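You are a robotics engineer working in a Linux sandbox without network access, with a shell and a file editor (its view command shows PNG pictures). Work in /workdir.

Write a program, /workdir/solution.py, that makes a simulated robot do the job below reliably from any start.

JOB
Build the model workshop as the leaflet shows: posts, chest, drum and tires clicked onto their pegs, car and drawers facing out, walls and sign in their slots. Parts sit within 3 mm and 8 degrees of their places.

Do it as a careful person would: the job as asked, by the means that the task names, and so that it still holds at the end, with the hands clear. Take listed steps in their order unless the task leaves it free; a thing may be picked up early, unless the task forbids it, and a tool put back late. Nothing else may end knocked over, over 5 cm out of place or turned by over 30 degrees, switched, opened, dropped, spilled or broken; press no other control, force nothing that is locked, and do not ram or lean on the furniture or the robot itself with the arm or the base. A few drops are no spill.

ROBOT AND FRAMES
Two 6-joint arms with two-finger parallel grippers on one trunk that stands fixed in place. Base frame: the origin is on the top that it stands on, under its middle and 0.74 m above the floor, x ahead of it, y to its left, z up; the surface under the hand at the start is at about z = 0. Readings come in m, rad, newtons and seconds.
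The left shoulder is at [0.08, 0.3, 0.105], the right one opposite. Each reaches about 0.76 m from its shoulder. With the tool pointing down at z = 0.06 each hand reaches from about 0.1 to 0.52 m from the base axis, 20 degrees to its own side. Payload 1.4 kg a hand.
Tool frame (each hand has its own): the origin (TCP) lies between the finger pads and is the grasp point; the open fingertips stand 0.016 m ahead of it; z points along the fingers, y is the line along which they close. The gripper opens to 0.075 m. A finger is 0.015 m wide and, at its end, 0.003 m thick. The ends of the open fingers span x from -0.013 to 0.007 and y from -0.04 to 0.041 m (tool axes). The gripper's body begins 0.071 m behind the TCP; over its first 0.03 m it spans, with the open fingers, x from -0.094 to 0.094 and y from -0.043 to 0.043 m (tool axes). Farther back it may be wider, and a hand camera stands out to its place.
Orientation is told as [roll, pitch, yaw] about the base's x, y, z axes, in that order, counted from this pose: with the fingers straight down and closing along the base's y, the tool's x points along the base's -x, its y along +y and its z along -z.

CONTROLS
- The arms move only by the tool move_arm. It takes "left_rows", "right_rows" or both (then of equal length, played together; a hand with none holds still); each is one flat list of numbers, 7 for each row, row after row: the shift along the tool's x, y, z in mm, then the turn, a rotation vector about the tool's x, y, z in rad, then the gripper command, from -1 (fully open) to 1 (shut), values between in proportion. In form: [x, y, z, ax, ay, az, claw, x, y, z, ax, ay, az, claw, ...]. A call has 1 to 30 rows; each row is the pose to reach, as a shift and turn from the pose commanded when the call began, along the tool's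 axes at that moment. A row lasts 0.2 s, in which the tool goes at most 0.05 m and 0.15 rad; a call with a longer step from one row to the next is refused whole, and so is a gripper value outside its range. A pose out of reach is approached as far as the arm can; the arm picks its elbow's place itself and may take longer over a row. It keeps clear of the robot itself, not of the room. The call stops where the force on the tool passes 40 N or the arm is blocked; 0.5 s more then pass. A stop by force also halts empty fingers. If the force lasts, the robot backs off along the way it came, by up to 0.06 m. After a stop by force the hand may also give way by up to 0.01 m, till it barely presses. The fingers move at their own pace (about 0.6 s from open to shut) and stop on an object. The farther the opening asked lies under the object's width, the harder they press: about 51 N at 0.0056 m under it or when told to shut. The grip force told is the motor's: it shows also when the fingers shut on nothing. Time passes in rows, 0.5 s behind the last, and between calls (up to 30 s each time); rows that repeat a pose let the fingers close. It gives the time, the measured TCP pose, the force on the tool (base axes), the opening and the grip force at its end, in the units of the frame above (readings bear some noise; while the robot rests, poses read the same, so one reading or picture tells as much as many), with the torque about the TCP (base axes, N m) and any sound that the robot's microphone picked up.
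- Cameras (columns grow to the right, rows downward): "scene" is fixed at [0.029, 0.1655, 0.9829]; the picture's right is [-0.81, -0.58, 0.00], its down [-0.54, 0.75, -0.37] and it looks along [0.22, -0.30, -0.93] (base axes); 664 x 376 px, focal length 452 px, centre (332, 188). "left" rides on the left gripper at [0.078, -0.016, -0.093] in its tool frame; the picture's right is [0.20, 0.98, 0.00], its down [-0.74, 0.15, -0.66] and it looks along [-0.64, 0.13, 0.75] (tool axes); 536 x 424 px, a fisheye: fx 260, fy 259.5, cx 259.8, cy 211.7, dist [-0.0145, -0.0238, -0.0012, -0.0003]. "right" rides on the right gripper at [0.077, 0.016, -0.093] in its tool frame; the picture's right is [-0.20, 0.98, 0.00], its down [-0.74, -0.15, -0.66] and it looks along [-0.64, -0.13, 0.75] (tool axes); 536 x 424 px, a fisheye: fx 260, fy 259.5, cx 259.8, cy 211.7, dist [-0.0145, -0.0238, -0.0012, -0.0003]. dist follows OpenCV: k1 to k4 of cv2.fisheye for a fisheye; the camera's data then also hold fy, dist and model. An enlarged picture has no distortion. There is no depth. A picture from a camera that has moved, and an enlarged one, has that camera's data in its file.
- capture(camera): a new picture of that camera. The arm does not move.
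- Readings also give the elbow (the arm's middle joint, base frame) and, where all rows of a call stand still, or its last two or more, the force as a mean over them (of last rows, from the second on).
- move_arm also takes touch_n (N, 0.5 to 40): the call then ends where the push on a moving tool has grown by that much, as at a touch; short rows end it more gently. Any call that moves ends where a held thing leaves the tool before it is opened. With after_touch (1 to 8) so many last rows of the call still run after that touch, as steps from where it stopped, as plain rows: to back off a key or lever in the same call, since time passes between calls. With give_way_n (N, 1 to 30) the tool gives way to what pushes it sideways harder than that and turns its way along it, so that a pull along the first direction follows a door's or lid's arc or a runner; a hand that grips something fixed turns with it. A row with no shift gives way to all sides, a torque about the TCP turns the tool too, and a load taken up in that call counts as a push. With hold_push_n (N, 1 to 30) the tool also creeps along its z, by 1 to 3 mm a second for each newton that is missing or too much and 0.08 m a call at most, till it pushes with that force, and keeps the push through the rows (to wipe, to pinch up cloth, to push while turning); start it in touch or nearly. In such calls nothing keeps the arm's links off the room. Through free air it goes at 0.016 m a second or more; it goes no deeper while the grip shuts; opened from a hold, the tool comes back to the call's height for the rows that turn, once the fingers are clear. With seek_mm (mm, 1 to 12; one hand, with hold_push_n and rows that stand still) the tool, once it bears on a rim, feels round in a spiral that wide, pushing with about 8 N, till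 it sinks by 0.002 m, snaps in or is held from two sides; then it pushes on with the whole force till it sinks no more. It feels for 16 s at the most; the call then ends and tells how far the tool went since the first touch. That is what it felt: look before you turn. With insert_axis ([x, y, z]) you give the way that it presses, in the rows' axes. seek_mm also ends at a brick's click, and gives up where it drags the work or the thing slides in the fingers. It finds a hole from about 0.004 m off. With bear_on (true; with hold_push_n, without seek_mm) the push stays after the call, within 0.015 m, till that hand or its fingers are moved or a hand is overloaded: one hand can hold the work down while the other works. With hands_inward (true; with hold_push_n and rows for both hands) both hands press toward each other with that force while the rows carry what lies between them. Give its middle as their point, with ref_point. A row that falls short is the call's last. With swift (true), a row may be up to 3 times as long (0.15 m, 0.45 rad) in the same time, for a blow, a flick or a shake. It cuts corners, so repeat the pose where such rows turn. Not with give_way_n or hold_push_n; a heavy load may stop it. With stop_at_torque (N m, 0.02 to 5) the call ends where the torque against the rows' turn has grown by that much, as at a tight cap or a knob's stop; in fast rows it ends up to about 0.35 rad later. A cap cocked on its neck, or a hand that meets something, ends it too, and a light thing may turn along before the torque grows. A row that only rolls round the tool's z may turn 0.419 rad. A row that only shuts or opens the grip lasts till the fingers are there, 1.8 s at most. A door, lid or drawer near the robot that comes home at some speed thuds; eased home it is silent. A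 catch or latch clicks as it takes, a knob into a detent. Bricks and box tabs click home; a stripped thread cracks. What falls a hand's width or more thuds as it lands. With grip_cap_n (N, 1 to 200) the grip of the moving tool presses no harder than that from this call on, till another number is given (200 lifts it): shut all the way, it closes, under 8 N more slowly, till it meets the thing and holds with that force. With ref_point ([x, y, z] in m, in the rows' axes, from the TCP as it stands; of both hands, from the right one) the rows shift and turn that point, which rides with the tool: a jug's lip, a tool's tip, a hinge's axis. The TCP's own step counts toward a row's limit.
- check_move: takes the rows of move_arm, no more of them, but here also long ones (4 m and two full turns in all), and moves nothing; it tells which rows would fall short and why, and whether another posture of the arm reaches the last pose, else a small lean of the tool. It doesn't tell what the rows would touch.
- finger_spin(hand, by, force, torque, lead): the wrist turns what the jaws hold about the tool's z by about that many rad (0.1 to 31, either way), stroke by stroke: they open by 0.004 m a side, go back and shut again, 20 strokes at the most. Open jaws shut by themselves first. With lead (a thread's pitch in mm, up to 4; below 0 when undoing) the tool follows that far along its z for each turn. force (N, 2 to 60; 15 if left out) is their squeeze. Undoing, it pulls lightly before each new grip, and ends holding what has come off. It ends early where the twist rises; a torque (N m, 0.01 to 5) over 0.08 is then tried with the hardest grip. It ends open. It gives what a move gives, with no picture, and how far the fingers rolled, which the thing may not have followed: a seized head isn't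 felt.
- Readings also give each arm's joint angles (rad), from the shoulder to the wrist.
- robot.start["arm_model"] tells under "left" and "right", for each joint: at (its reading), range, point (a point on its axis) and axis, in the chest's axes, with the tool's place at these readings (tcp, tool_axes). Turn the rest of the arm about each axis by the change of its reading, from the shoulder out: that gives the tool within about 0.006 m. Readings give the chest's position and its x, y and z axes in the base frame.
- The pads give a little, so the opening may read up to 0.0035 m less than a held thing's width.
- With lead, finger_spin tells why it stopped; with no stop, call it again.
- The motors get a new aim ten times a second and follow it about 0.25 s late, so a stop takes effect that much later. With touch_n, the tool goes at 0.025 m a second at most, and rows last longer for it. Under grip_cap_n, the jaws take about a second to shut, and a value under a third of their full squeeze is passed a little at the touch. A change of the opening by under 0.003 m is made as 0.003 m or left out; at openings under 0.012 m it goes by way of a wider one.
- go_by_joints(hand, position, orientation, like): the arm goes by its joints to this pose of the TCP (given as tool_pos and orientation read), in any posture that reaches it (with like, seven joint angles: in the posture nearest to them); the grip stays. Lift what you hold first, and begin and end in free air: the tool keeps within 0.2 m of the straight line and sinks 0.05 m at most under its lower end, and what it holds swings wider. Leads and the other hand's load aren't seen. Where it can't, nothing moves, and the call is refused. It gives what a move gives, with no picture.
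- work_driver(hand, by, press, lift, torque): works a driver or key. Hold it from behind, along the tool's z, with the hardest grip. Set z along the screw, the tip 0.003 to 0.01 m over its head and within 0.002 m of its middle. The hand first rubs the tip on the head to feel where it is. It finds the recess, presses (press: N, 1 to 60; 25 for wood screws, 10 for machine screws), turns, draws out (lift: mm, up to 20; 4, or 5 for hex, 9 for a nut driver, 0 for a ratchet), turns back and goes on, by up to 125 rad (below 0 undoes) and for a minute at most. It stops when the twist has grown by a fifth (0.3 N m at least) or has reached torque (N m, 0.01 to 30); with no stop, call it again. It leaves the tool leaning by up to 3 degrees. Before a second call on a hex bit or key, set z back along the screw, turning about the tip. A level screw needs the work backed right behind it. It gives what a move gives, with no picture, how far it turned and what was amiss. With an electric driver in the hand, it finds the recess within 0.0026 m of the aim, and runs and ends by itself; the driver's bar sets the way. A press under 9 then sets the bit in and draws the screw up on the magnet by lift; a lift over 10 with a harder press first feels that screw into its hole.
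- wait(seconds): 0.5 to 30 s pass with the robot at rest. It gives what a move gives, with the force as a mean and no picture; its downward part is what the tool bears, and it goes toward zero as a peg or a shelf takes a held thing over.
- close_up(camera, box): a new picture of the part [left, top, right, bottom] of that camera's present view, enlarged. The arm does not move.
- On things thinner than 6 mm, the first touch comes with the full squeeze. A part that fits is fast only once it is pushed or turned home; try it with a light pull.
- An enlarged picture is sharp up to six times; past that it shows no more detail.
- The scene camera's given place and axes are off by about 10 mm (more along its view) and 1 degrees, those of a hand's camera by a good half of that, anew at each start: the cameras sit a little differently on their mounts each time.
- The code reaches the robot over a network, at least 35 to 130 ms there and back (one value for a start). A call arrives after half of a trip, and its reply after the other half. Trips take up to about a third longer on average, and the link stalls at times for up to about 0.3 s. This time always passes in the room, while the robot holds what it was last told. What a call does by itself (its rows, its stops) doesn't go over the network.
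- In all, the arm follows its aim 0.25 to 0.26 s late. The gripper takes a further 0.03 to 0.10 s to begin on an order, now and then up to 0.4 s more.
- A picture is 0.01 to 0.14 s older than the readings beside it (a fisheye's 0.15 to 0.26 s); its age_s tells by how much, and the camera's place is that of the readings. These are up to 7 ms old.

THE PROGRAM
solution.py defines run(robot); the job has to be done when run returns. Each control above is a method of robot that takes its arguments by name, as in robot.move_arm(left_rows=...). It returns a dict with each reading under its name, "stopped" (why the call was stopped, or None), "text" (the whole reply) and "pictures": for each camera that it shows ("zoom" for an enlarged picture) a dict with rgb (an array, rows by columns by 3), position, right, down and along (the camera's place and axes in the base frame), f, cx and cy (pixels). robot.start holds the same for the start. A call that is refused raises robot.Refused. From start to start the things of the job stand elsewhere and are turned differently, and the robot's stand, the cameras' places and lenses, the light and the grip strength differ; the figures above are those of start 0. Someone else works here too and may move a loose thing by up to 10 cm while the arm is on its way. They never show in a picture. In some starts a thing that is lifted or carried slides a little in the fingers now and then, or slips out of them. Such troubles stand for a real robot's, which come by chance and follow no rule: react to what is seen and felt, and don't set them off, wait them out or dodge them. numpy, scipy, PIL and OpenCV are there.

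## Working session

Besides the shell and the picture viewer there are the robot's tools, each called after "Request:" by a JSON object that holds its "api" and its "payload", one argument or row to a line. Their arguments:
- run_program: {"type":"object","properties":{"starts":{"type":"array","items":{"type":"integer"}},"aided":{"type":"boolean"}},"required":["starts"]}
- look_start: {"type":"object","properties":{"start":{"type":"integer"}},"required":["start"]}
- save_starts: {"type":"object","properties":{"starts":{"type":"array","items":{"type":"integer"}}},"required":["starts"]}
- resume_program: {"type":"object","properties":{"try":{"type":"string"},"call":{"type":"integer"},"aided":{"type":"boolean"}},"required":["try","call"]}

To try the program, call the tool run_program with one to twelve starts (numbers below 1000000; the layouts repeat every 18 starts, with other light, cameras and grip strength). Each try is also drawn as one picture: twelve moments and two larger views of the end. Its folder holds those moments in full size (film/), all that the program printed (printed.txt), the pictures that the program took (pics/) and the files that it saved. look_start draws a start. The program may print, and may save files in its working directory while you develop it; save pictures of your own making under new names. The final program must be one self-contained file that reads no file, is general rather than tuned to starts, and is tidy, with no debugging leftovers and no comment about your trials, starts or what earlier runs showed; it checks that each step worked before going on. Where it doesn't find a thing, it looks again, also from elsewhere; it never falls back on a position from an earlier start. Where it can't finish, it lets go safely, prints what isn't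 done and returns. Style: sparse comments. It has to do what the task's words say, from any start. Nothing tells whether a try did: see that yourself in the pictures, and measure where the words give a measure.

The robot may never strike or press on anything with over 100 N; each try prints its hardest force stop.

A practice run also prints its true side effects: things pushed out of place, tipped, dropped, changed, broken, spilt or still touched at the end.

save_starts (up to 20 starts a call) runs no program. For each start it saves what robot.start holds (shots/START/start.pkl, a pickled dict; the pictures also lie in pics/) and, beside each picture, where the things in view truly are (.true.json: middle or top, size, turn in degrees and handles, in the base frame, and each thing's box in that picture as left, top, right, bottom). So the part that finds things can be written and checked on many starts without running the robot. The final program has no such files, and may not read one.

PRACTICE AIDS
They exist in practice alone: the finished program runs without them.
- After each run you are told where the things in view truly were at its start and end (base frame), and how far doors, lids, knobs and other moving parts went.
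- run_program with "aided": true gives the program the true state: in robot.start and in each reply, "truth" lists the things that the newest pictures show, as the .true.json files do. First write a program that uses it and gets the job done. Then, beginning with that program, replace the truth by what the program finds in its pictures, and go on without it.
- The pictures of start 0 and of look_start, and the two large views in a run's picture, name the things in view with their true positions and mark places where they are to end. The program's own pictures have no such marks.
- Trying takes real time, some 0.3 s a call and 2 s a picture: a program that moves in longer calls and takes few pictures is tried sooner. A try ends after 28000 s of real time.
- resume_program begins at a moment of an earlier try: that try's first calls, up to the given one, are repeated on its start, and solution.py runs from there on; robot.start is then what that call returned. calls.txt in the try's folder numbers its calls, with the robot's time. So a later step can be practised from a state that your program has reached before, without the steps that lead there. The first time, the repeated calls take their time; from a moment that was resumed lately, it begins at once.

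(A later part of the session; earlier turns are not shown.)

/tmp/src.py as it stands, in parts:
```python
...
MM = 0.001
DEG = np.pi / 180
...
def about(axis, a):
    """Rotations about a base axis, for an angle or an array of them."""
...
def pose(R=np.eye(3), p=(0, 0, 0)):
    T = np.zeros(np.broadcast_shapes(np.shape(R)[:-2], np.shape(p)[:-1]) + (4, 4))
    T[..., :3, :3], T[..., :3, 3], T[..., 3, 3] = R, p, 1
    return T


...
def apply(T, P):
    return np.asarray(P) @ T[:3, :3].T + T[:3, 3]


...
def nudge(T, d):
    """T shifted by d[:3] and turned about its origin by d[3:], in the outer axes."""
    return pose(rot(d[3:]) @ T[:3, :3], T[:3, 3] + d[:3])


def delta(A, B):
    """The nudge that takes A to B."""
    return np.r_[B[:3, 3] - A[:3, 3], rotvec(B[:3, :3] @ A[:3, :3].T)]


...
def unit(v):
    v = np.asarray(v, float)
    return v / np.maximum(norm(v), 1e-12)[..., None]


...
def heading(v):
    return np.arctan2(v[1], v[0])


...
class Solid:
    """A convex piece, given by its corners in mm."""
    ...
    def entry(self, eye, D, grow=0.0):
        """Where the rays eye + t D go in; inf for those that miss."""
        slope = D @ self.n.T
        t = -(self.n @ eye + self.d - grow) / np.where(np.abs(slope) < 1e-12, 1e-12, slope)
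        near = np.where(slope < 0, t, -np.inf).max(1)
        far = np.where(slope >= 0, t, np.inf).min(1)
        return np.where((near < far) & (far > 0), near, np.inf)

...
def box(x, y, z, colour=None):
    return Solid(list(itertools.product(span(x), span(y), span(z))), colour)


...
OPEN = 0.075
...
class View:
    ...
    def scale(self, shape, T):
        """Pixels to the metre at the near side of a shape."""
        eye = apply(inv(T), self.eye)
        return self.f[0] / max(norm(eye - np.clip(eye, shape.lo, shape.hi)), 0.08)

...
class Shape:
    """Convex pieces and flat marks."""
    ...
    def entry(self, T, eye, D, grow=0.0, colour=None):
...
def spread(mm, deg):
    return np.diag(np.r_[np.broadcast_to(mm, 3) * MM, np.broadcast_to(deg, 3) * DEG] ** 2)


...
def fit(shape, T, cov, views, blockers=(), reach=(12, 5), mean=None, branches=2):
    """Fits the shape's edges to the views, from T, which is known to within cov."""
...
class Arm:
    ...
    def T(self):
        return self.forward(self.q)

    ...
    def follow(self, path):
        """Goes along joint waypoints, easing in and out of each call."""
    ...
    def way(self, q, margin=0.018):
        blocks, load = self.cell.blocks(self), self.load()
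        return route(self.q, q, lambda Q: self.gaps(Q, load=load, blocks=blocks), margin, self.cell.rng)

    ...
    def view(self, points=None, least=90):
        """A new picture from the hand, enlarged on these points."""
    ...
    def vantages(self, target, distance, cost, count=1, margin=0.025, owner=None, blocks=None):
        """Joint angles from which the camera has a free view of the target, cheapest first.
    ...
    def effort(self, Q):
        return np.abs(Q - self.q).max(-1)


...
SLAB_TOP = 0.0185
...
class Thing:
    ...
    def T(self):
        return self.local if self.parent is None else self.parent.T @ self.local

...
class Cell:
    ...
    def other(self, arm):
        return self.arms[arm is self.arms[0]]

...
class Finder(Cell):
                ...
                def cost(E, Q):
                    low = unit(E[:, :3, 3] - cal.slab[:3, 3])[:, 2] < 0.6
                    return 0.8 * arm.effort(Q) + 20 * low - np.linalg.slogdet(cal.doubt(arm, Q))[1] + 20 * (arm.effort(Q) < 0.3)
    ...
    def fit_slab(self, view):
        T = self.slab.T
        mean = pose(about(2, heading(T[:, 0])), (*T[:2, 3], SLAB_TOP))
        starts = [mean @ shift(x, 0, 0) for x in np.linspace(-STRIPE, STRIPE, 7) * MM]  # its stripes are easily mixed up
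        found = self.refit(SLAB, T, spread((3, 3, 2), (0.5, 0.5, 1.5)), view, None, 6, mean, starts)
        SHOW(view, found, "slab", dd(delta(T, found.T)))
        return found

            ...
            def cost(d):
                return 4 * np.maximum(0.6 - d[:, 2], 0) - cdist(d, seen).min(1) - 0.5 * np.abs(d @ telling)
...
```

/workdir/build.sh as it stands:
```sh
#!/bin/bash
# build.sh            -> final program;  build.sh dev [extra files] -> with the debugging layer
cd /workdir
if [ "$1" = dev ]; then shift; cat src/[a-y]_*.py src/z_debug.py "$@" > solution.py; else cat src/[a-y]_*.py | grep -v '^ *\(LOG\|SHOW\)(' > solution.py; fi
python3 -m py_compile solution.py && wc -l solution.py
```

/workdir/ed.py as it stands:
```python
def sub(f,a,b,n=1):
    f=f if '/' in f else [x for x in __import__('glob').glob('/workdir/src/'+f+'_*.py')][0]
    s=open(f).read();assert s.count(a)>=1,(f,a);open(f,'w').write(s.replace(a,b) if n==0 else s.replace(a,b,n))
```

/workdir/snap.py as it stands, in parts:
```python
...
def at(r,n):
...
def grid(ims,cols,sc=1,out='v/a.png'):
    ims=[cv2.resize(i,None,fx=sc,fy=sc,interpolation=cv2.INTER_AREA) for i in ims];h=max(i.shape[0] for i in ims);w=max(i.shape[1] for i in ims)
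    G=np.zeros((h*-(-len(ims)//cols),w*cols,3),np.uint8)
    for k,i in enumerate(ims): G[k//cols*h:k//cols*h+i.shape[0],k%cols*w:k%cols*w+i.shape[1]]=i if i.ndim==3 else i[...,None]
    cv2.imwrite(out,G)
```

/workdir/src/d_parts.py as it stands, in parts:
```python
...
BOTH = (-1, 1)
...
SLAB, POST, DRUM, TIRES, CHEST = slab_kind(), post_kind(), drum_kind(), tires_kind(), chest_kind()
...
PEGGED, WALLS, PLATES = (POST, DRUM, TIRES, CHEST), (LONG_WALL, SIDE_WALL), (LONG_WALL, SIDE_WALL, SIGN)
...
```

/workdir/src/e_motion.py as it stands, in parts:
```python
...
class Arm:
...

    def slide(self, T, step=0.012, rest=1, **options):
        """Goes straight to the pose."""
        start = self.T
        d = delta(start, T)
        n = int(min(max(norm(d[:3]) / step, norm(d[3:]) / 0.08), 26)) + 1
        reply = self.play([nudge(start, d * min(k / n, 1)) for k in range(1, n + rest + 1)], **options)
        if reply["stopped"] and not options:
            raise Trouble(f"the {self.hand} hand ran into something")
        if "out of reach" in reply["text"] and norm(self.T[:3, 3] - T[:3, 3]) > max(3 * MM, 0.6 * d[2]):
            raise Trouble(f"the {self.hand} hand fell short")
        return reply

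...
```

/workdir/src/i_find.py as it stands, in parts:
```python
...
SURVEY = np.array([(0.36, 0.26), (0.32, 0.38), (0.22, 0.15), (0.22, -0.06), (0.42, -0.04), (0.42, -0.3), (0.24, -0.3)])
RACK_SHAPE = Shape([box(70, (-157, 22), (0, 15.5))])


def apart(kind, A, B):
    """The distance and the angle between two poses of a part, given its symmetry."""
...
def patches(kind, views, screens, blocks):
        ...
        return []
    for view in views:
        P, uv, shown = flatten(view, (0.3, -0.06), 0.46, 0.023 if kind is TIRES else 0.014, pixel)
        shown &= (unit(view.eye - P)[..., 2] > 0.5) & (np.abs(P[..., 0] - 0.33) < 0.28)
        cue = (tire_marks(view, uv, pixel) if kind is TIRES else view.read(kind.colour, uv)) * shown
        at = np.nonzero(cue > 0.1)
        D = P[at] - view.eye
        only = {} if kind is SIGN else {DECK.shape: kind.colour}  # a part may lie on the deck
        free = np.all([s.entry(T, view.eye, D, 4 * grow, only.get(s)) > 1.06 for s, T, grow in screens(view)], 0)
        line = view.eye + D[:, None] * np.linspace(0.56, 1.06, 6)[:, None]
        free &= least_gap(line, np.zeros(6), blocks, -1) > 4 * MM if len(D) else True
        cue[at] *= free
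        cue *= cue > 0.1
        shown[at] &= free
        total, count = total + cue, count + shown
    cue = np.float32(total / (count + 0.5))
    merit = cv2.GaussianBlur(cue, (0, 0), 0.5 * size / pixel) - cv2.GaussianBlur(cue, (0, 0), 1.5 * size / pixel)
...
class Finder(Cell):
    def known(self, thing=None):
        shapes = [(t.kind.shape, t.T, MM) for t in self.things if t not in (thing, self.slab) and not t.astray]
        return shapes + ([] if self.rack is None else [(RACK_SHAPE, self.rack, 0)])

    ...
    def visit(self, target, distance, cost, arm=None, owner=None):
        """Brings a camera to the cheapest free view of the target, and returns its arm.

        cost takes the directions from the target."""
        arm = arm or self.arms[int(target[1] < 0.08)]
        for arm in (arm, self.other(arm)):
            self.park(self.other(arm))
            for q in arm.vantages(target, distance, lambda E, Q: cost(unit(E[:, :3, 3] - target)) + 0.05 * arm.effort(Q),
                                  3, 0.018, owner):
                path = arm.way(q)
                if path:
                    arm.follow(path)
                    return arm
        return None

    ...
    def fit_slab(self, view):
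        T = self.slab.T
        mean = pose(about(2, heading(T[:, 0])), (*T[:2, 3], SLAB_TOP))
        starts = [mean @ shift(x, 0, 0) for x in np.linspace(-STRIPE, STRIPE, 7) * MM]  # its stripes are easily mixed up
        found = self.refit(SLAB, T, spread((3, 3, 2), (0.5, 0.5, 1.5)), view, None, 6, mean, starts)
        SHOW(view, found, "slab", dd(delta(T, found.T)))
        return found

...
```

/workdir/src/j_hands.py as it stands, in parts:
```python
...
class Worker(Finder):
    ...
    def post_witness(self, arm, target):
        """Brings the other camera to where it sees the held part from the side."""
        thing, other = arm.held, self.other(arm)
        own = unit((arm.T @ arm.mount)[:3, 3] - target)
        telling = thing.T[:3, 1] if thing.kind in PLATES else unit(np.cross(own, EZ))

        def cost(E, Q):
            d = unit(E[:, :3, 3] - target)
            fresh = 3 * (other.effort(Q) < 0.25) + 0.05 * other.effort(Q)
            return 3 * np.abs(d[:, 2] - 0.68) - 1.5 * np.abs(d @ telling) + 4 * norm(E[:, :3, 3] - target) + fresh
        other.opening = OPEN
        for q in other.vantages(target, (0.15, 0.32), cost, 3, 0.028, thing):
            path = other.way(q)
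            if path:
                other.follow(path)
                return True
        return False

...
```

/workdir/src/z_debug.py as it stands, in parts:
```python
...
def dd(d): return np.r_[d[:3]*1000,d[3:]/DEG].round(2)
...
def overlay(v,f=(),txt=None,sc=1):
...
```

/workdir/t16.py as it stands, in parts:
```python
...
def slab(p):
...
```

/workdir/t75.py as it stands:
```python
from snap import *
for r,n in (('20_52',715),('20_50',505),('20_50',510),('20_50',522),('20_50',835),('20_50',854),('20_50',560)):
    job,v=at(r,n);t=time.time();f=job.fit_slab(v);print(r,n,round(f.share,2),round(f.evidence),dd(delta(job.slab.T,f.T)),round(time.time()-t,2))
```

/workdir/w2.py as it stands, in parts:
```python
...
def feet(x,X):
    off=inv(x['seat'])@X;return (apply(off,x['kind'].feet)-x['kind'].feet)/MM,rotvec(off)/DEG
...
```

```bash
cd /workdir && cat > t76.py <<'E'
from snap import *
rng=np.random.default_rng(0);ims=[]
for r,n in (('20_52',715),('20_52',726)):
    job,v=at(r,n);T=job.slab.T
    mean = pose(about(2, heading(T[:, 0])), (*T[:2, 3], SLAB_TOP));cov=spread((3, 3, 2), (0.5, 0.5, 1.5))
    screens=job.screens(v,None);pixels=MM*v.scale(SLAB.shape,T)
    reach = [r_ for r_ in (3 * pixels, 1.2 * pixels) if r_ > 9] + [8, 4];L=np.linalg.cholesky(cov)
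    F=[fit(SLAB.shape,nudge(mean,0.7*L@rng.normal(size=6)),cov,[v],screens,reach,mean) for _ in range(12)]
    F.sort(key=lambda f:-f.evidence);f0=job.fit_slab(v)
    print(pixels,reach)
    for f in [f0]+F[:8]: print(n,round(f.share,2),round(f.evidence),dd(delta(mean,f.T)))
    ims+=[overlay(v,f0),overlay(v,F[0])]
grid(ims,2,1)
E
./py t76.py
```

```text
1.26945307064058 [8, 4]
715 0.57 55 [-0.81 -0.51  0.09  0.04 -0.11 -0.44]
715 0.81 187 [-2.71 -4.65 -4.06  0.14 -0.22 -0.18]
715 0.57 78 [ 1.61  4.61  4.8  -0.37 -0.22 -0.25]
715 0.55 73 [ 0.16  1.56  1.9  -0.21 -0.22 -0.17]
715 0.55 72 [ 0.17  1.56  1.93 -0.23 -0.2  -0.17]
715 0.55 72 [ 0.17  1.57  1.9  -0.22 -0.27 -0.16]
715 0.55 70 [ 0.19  1.56  2.03 -0.18 -0.2  -0.17]
715 0.55 70 [ 0.21  1.56  1.99 -0.18 -0.24 -0.17]
715 0.56 53 [-0.89 -0.51  0.04  0.02 -0.09 -0.44]
1.2751250398966596 [8, 4]
726 0.7 99 [-1.29 -3.51 -3.06  0.19 -0.22  0.48]
726 0.78 130 [-1.4  -3.57 -3.16  0.12 -0.21  0.54]
726 0.78 129 [-1.47 -3.57 -3.31  0.04 -0.22  0.54]
726 0.78 128 [-1.4  -3.57 -3.24  0.09 -0.23  0.53]
726 0.77 127 [-1.45 -3.58 -3.28  0.05 -0.2   0.54]
726 0.62 97 [ 3.22  5.78  5.67 -0.38 -0.3   0.5 ]
726 0.61 90 [ 1.66  2.62  2.63 -0.31 -0.22  0.55]
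726 0.61 90 [ 1.71  2.62  2.7  -0.23 -0.22  0.55]
726 0.61 88 [ 1.64  2.61  2.64 -0.31 -0.19  0.56]
```

View /workdir/v/a.png

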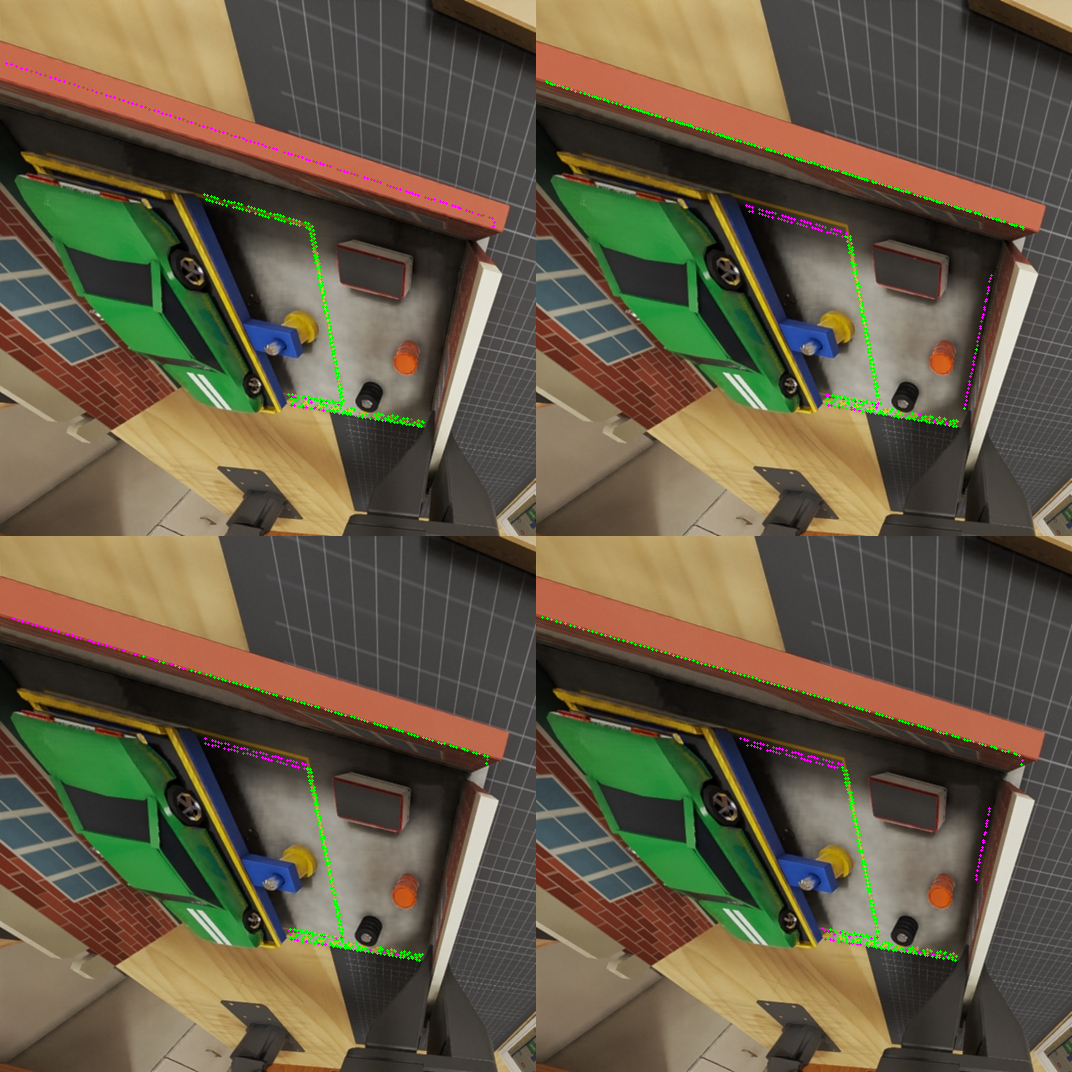

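```bash
cd /workdir && ./py - <<'E'
from ed import sub
sub('i','''        shapes = [(t.kind.shape, t.T, MM) for t in self.things if t not in (thing, self.slab) and not t.astray]''','''        others = [t for t in self.things if t not in (thing, self.slab) and not t.astray]
        shapes = [(t.kind.shape, t.T, 4 * MM if t.kind in WALLS else MM) for t in others]''')
sub('i','s.entry(T, view.eye, D, 4 * grow, only.get(s))','s.entry(T, view.eye, D, min(4 * grow, 6 * MM), only.get(s))')
E
./py t76.py | cut -c1-70; cat > t77.py <<'E'
from snap import *
for r,n in (('20_50',606),('20_50',505)):
  job,v=at(r,n);arm=job.arms[0];other=job.arms[1];thing=arm.held
  other.opening=OPEN
  for x in (-0.08,-0.04,0,0.04,0.08):
    for z in (0.02,0.005):
      target=apply(job.slab.T,[x,0.071,z])
      Q=other.vantages(target,(0.15,0.32),lambda E,Q:0*Q[:,0],50,0.028,thing);print(x,z,len(Q),end=' | ')
  print()
E
./py t77.py
```

```text
1.26945307064058 [8, 4]
715 0.91 145 [ 1.57  4.62  4.76 -0.41 -0.25 -0.26]
715 0.92 148 [ 1.62  4.61  4.83 -0.37 -0.22 -0.25]
715 0.92 148 [ 1.61  4.61  4.84 -0.38 -0.22 -0.25]
715 0.92 147 [ 1.61  4.61  4.78 -0.39 -0.28 -0.26]
715 0.91 146 [ 1.61  4.61  4.8  -0.37 -0.25 -0.26]
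715 0.91 145 [ 1.62  4.61  4.85 -0.38 -0.21 -0.26]
715 0.9 81 [-0.69 -0.22  0.32 -0.   -0.13 -0.39]
715 0.9 81 [-0.66 -0.24  0.3  -0.   -0.12 -0.45]
715 0.9 81 [-0.66 -0.24  0.3   0.01 -0.16 -0.42]
1.2751250398966596 [8, 4]
726 0.89 79 [ 0.34 -0.17  0.11  0.01 -0.07  0.21]
726 0.68 100 [ 3.18  5.79  5.61 -0.43 -0.24  0.52]
726 0.64 95 [ 3.15  5.8   5.61 -0.46 -0.27  0.51]
726 0.9 79 [ 0.38 -0.18  0.15  0.03 -0.14  0.32]
726 0.89 79 [ 0.26 -0.21  0.01  0.   -0.04  0.14]
726 0.63 78 [ 3.21  5.56  5.51 -0.41 -0.32  0.7 ]
726 0.89 78 [ 0.22 -0.23  0.05  0.01 -0.06  0.18]
726 0.88 77 [ 0.45  0.09  0.29  0.02 -0.14  0.23]
726 0.89 77 [ 0.32 -0.11  0.23  0.02 -0.08  0.21]
-0.08 0.02 11 | -0.08 0.005 9 | -0.04 0.02 3 | -0.04 0.005 2 | 0 0.02 0 | 0 0.005 1 | 0.04 0.02 0 | 0.04 0.005 0 | 0.08 0.02 0 | 0.08 0.005 0 | 
-0.08 0.02 6 | -0.08 0.005 10 | -0.04 0.02 7 | -0.04 0.005 11 | 0 0.02 7 | 0 0.005 6 | 0.04 0.02 3 | 0.04 0.005 11 | 0.08 0.02 9 | 0.08 0.005 9 | 
```

```bash
cd /workdir && ./py - <<'E'
from ed import sub
sub('i','''        shapes = [(t.kind.shape, t.T, 4 * MM if t.kind in WALLS else MM) for t in others]''','''        shapes = [(SWAYS.get(t.kind, t.kind.shape), t.T, MM) for t in others]''')
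sub('i','s.entry(T, view.eye, D, min(4 * grow, 6 * MM), only.get(s))','s.entry(T, view.eye, D, 4 * grow, only.get(s))')
sub('i','''RACK_SHAPE = Shape([box(70, (-157, 22), (0, 15.5))])
''','''RACK_SHAPE = Shape([box(70, (-157, 22), (0, 15.5))])
# All that a wall may hide as it leans in its slot.
SWAYS = {kind: Shape([Solid(np.vstack(kind.shape.points @ about(0, np.multiply(BOTH, 5 * DEG))) / MM)]) for kind in WALLS}
''')
sub('j','''        for q in other.vantages(target, (0.15, 0.32), cost, 3, 0.028, thing):
            path = other.way(q)
            if path:
                other.follow(path)
                return True
        return False''','''        for along in (0, 0.5, -0.5, 0.9, -0.9):
            place = target + along * thing.kind.feet[0, 0] * thing.T[:3, 0]
            if other.reach_any(other.vantages(place, (0.15, 0.32), cost, 3, 0.028, thing)):
                return True
        return False''')
sub('i','''            for q in arm.vantages(target, distance, lambda E, Q: cost(unit(E[:, :3, 3] - target)) + 0.05 * arm.effort(Q),
                                  3, 0.018, owner):
                path = arm.way(q)
                if path:
                    arm.follow(path)
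                    return arm
''','''            Q = arm.vantages(target, distance, lambda E, Q: cost(unit(E[:, :3, 3] - target)) + 0.05 * arm.effort(Q),
                             3, 0.018, owner)
            if arm.reach_any(Q):
                return arm
''')
sub('e','''    def slide(self, T''','''    def reach_any(self, Q):
        """Goes to the first of these postures to which there is a roomy way, if there is one."""
        path = next(filter(None, map(self.way, Q)), None)
        if path:
            self.follow(path)
        return bool(path)

    def slide(self, T''')
E
./py t76.py | cut -c1-70 | sed -n '2,4p;12,14p'; ./py t75.py; ./build.sh dev; cp -r src bak/src_021
```

```text
715 0.9 78 [-0.68 -0.24  0.28 -0.01 -0.12 -0.42]
715 0.89 77 [-0.68 -0.24  0.28 -0.   -0.14 -0.44]
715 0.9 77 [-0.64 -0.16  0.33 -0.01 -0.14 -0.48]
726 0.89 75 [ 0.32 -0.24 -0.02  0.02 -0.09  0.19]
726 0.9 75 [ 0.33 -0.21  0.08  0.   -0.06  0.19]
726 0.89 75 [ 0.26 -0.17  0.04 -0.   -0.05  0.13]
20_52 715 0.9 78 [-0.68 -0.24  0.74  0.01  0.14 -0.42] 0.2
20_50 505 0.93 220 [ 3.12  0.6  -1.43  1.05 -0.84  0.11] 0.28
20_50 510 0.77 167 [10.88 -2.46  0.98 -0.6  -0.06 -0.38] 0.35
20_50 522 0.75 134 [13.32 -0.68 -0.82  0.61 -0.06  0.09] 0.28
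20_50 835 0.5 40 [13.98 -1.1  -0.46 -0.08  0.09 -0.09] 0.29
20_50 854 0.49 37 [14.41 -0.84  0.23  0.35 -0.07  0.17] 0.28
20_50 560 0.63 77 [ 0.61 -0.1  -0.21 -0.09  0.15  0.01] 0.32
2618 solution.py
```

```bash
cd /workdir && ./py - <<'E'
from ed import sub
sub('i','''        shapes = [(SWAYS.get(t.kind, t.kind.shape), t.T, MM) for t in others]''','''        sways = SWAYS if thing is self.slab else {}
        shapes = [(t.parent is thing and sways.get(t.kind) or t.kind.shape, t.T, MM) for t in others]''')
sub('i','view, None, 6, mean, starts)','view, self.slab, 6, mean, starts)')
E
./py t75.py; ./build.sh dev; rm -rf bak/src_021; cp -r src bak/src_021
```

```text
20_52 715 0.9 78 [-0.68 -0.24  0.74  0.01  0.14 -0.42] 0.19
20_50 505 0.92 258 [ 2.64  0.61 -1.11  0.83 -0.82  0.12] 0.34
20_50 510 0.79 200 [10.86 -2.46  0.97 -0.6  -0.04 -0.38] 0.37
20_50 522 0.77 162 [13.31 -0.66 -0.68  0.49 -0.02  0.09] 0.33
20_50 835 0.49 42 [14.   -1.12 -0.47 -0.05  0.08 -0.07] 0.32
20_50 854 0.49 38 [15.64 -1.17  0.38  0.48  0.13  0.46] 0.31
20_50 560 0.71 124 [13.71 -0.3  -0.13 -0.64 -0.05 -0.41] 0.34
2619 solution.py
```

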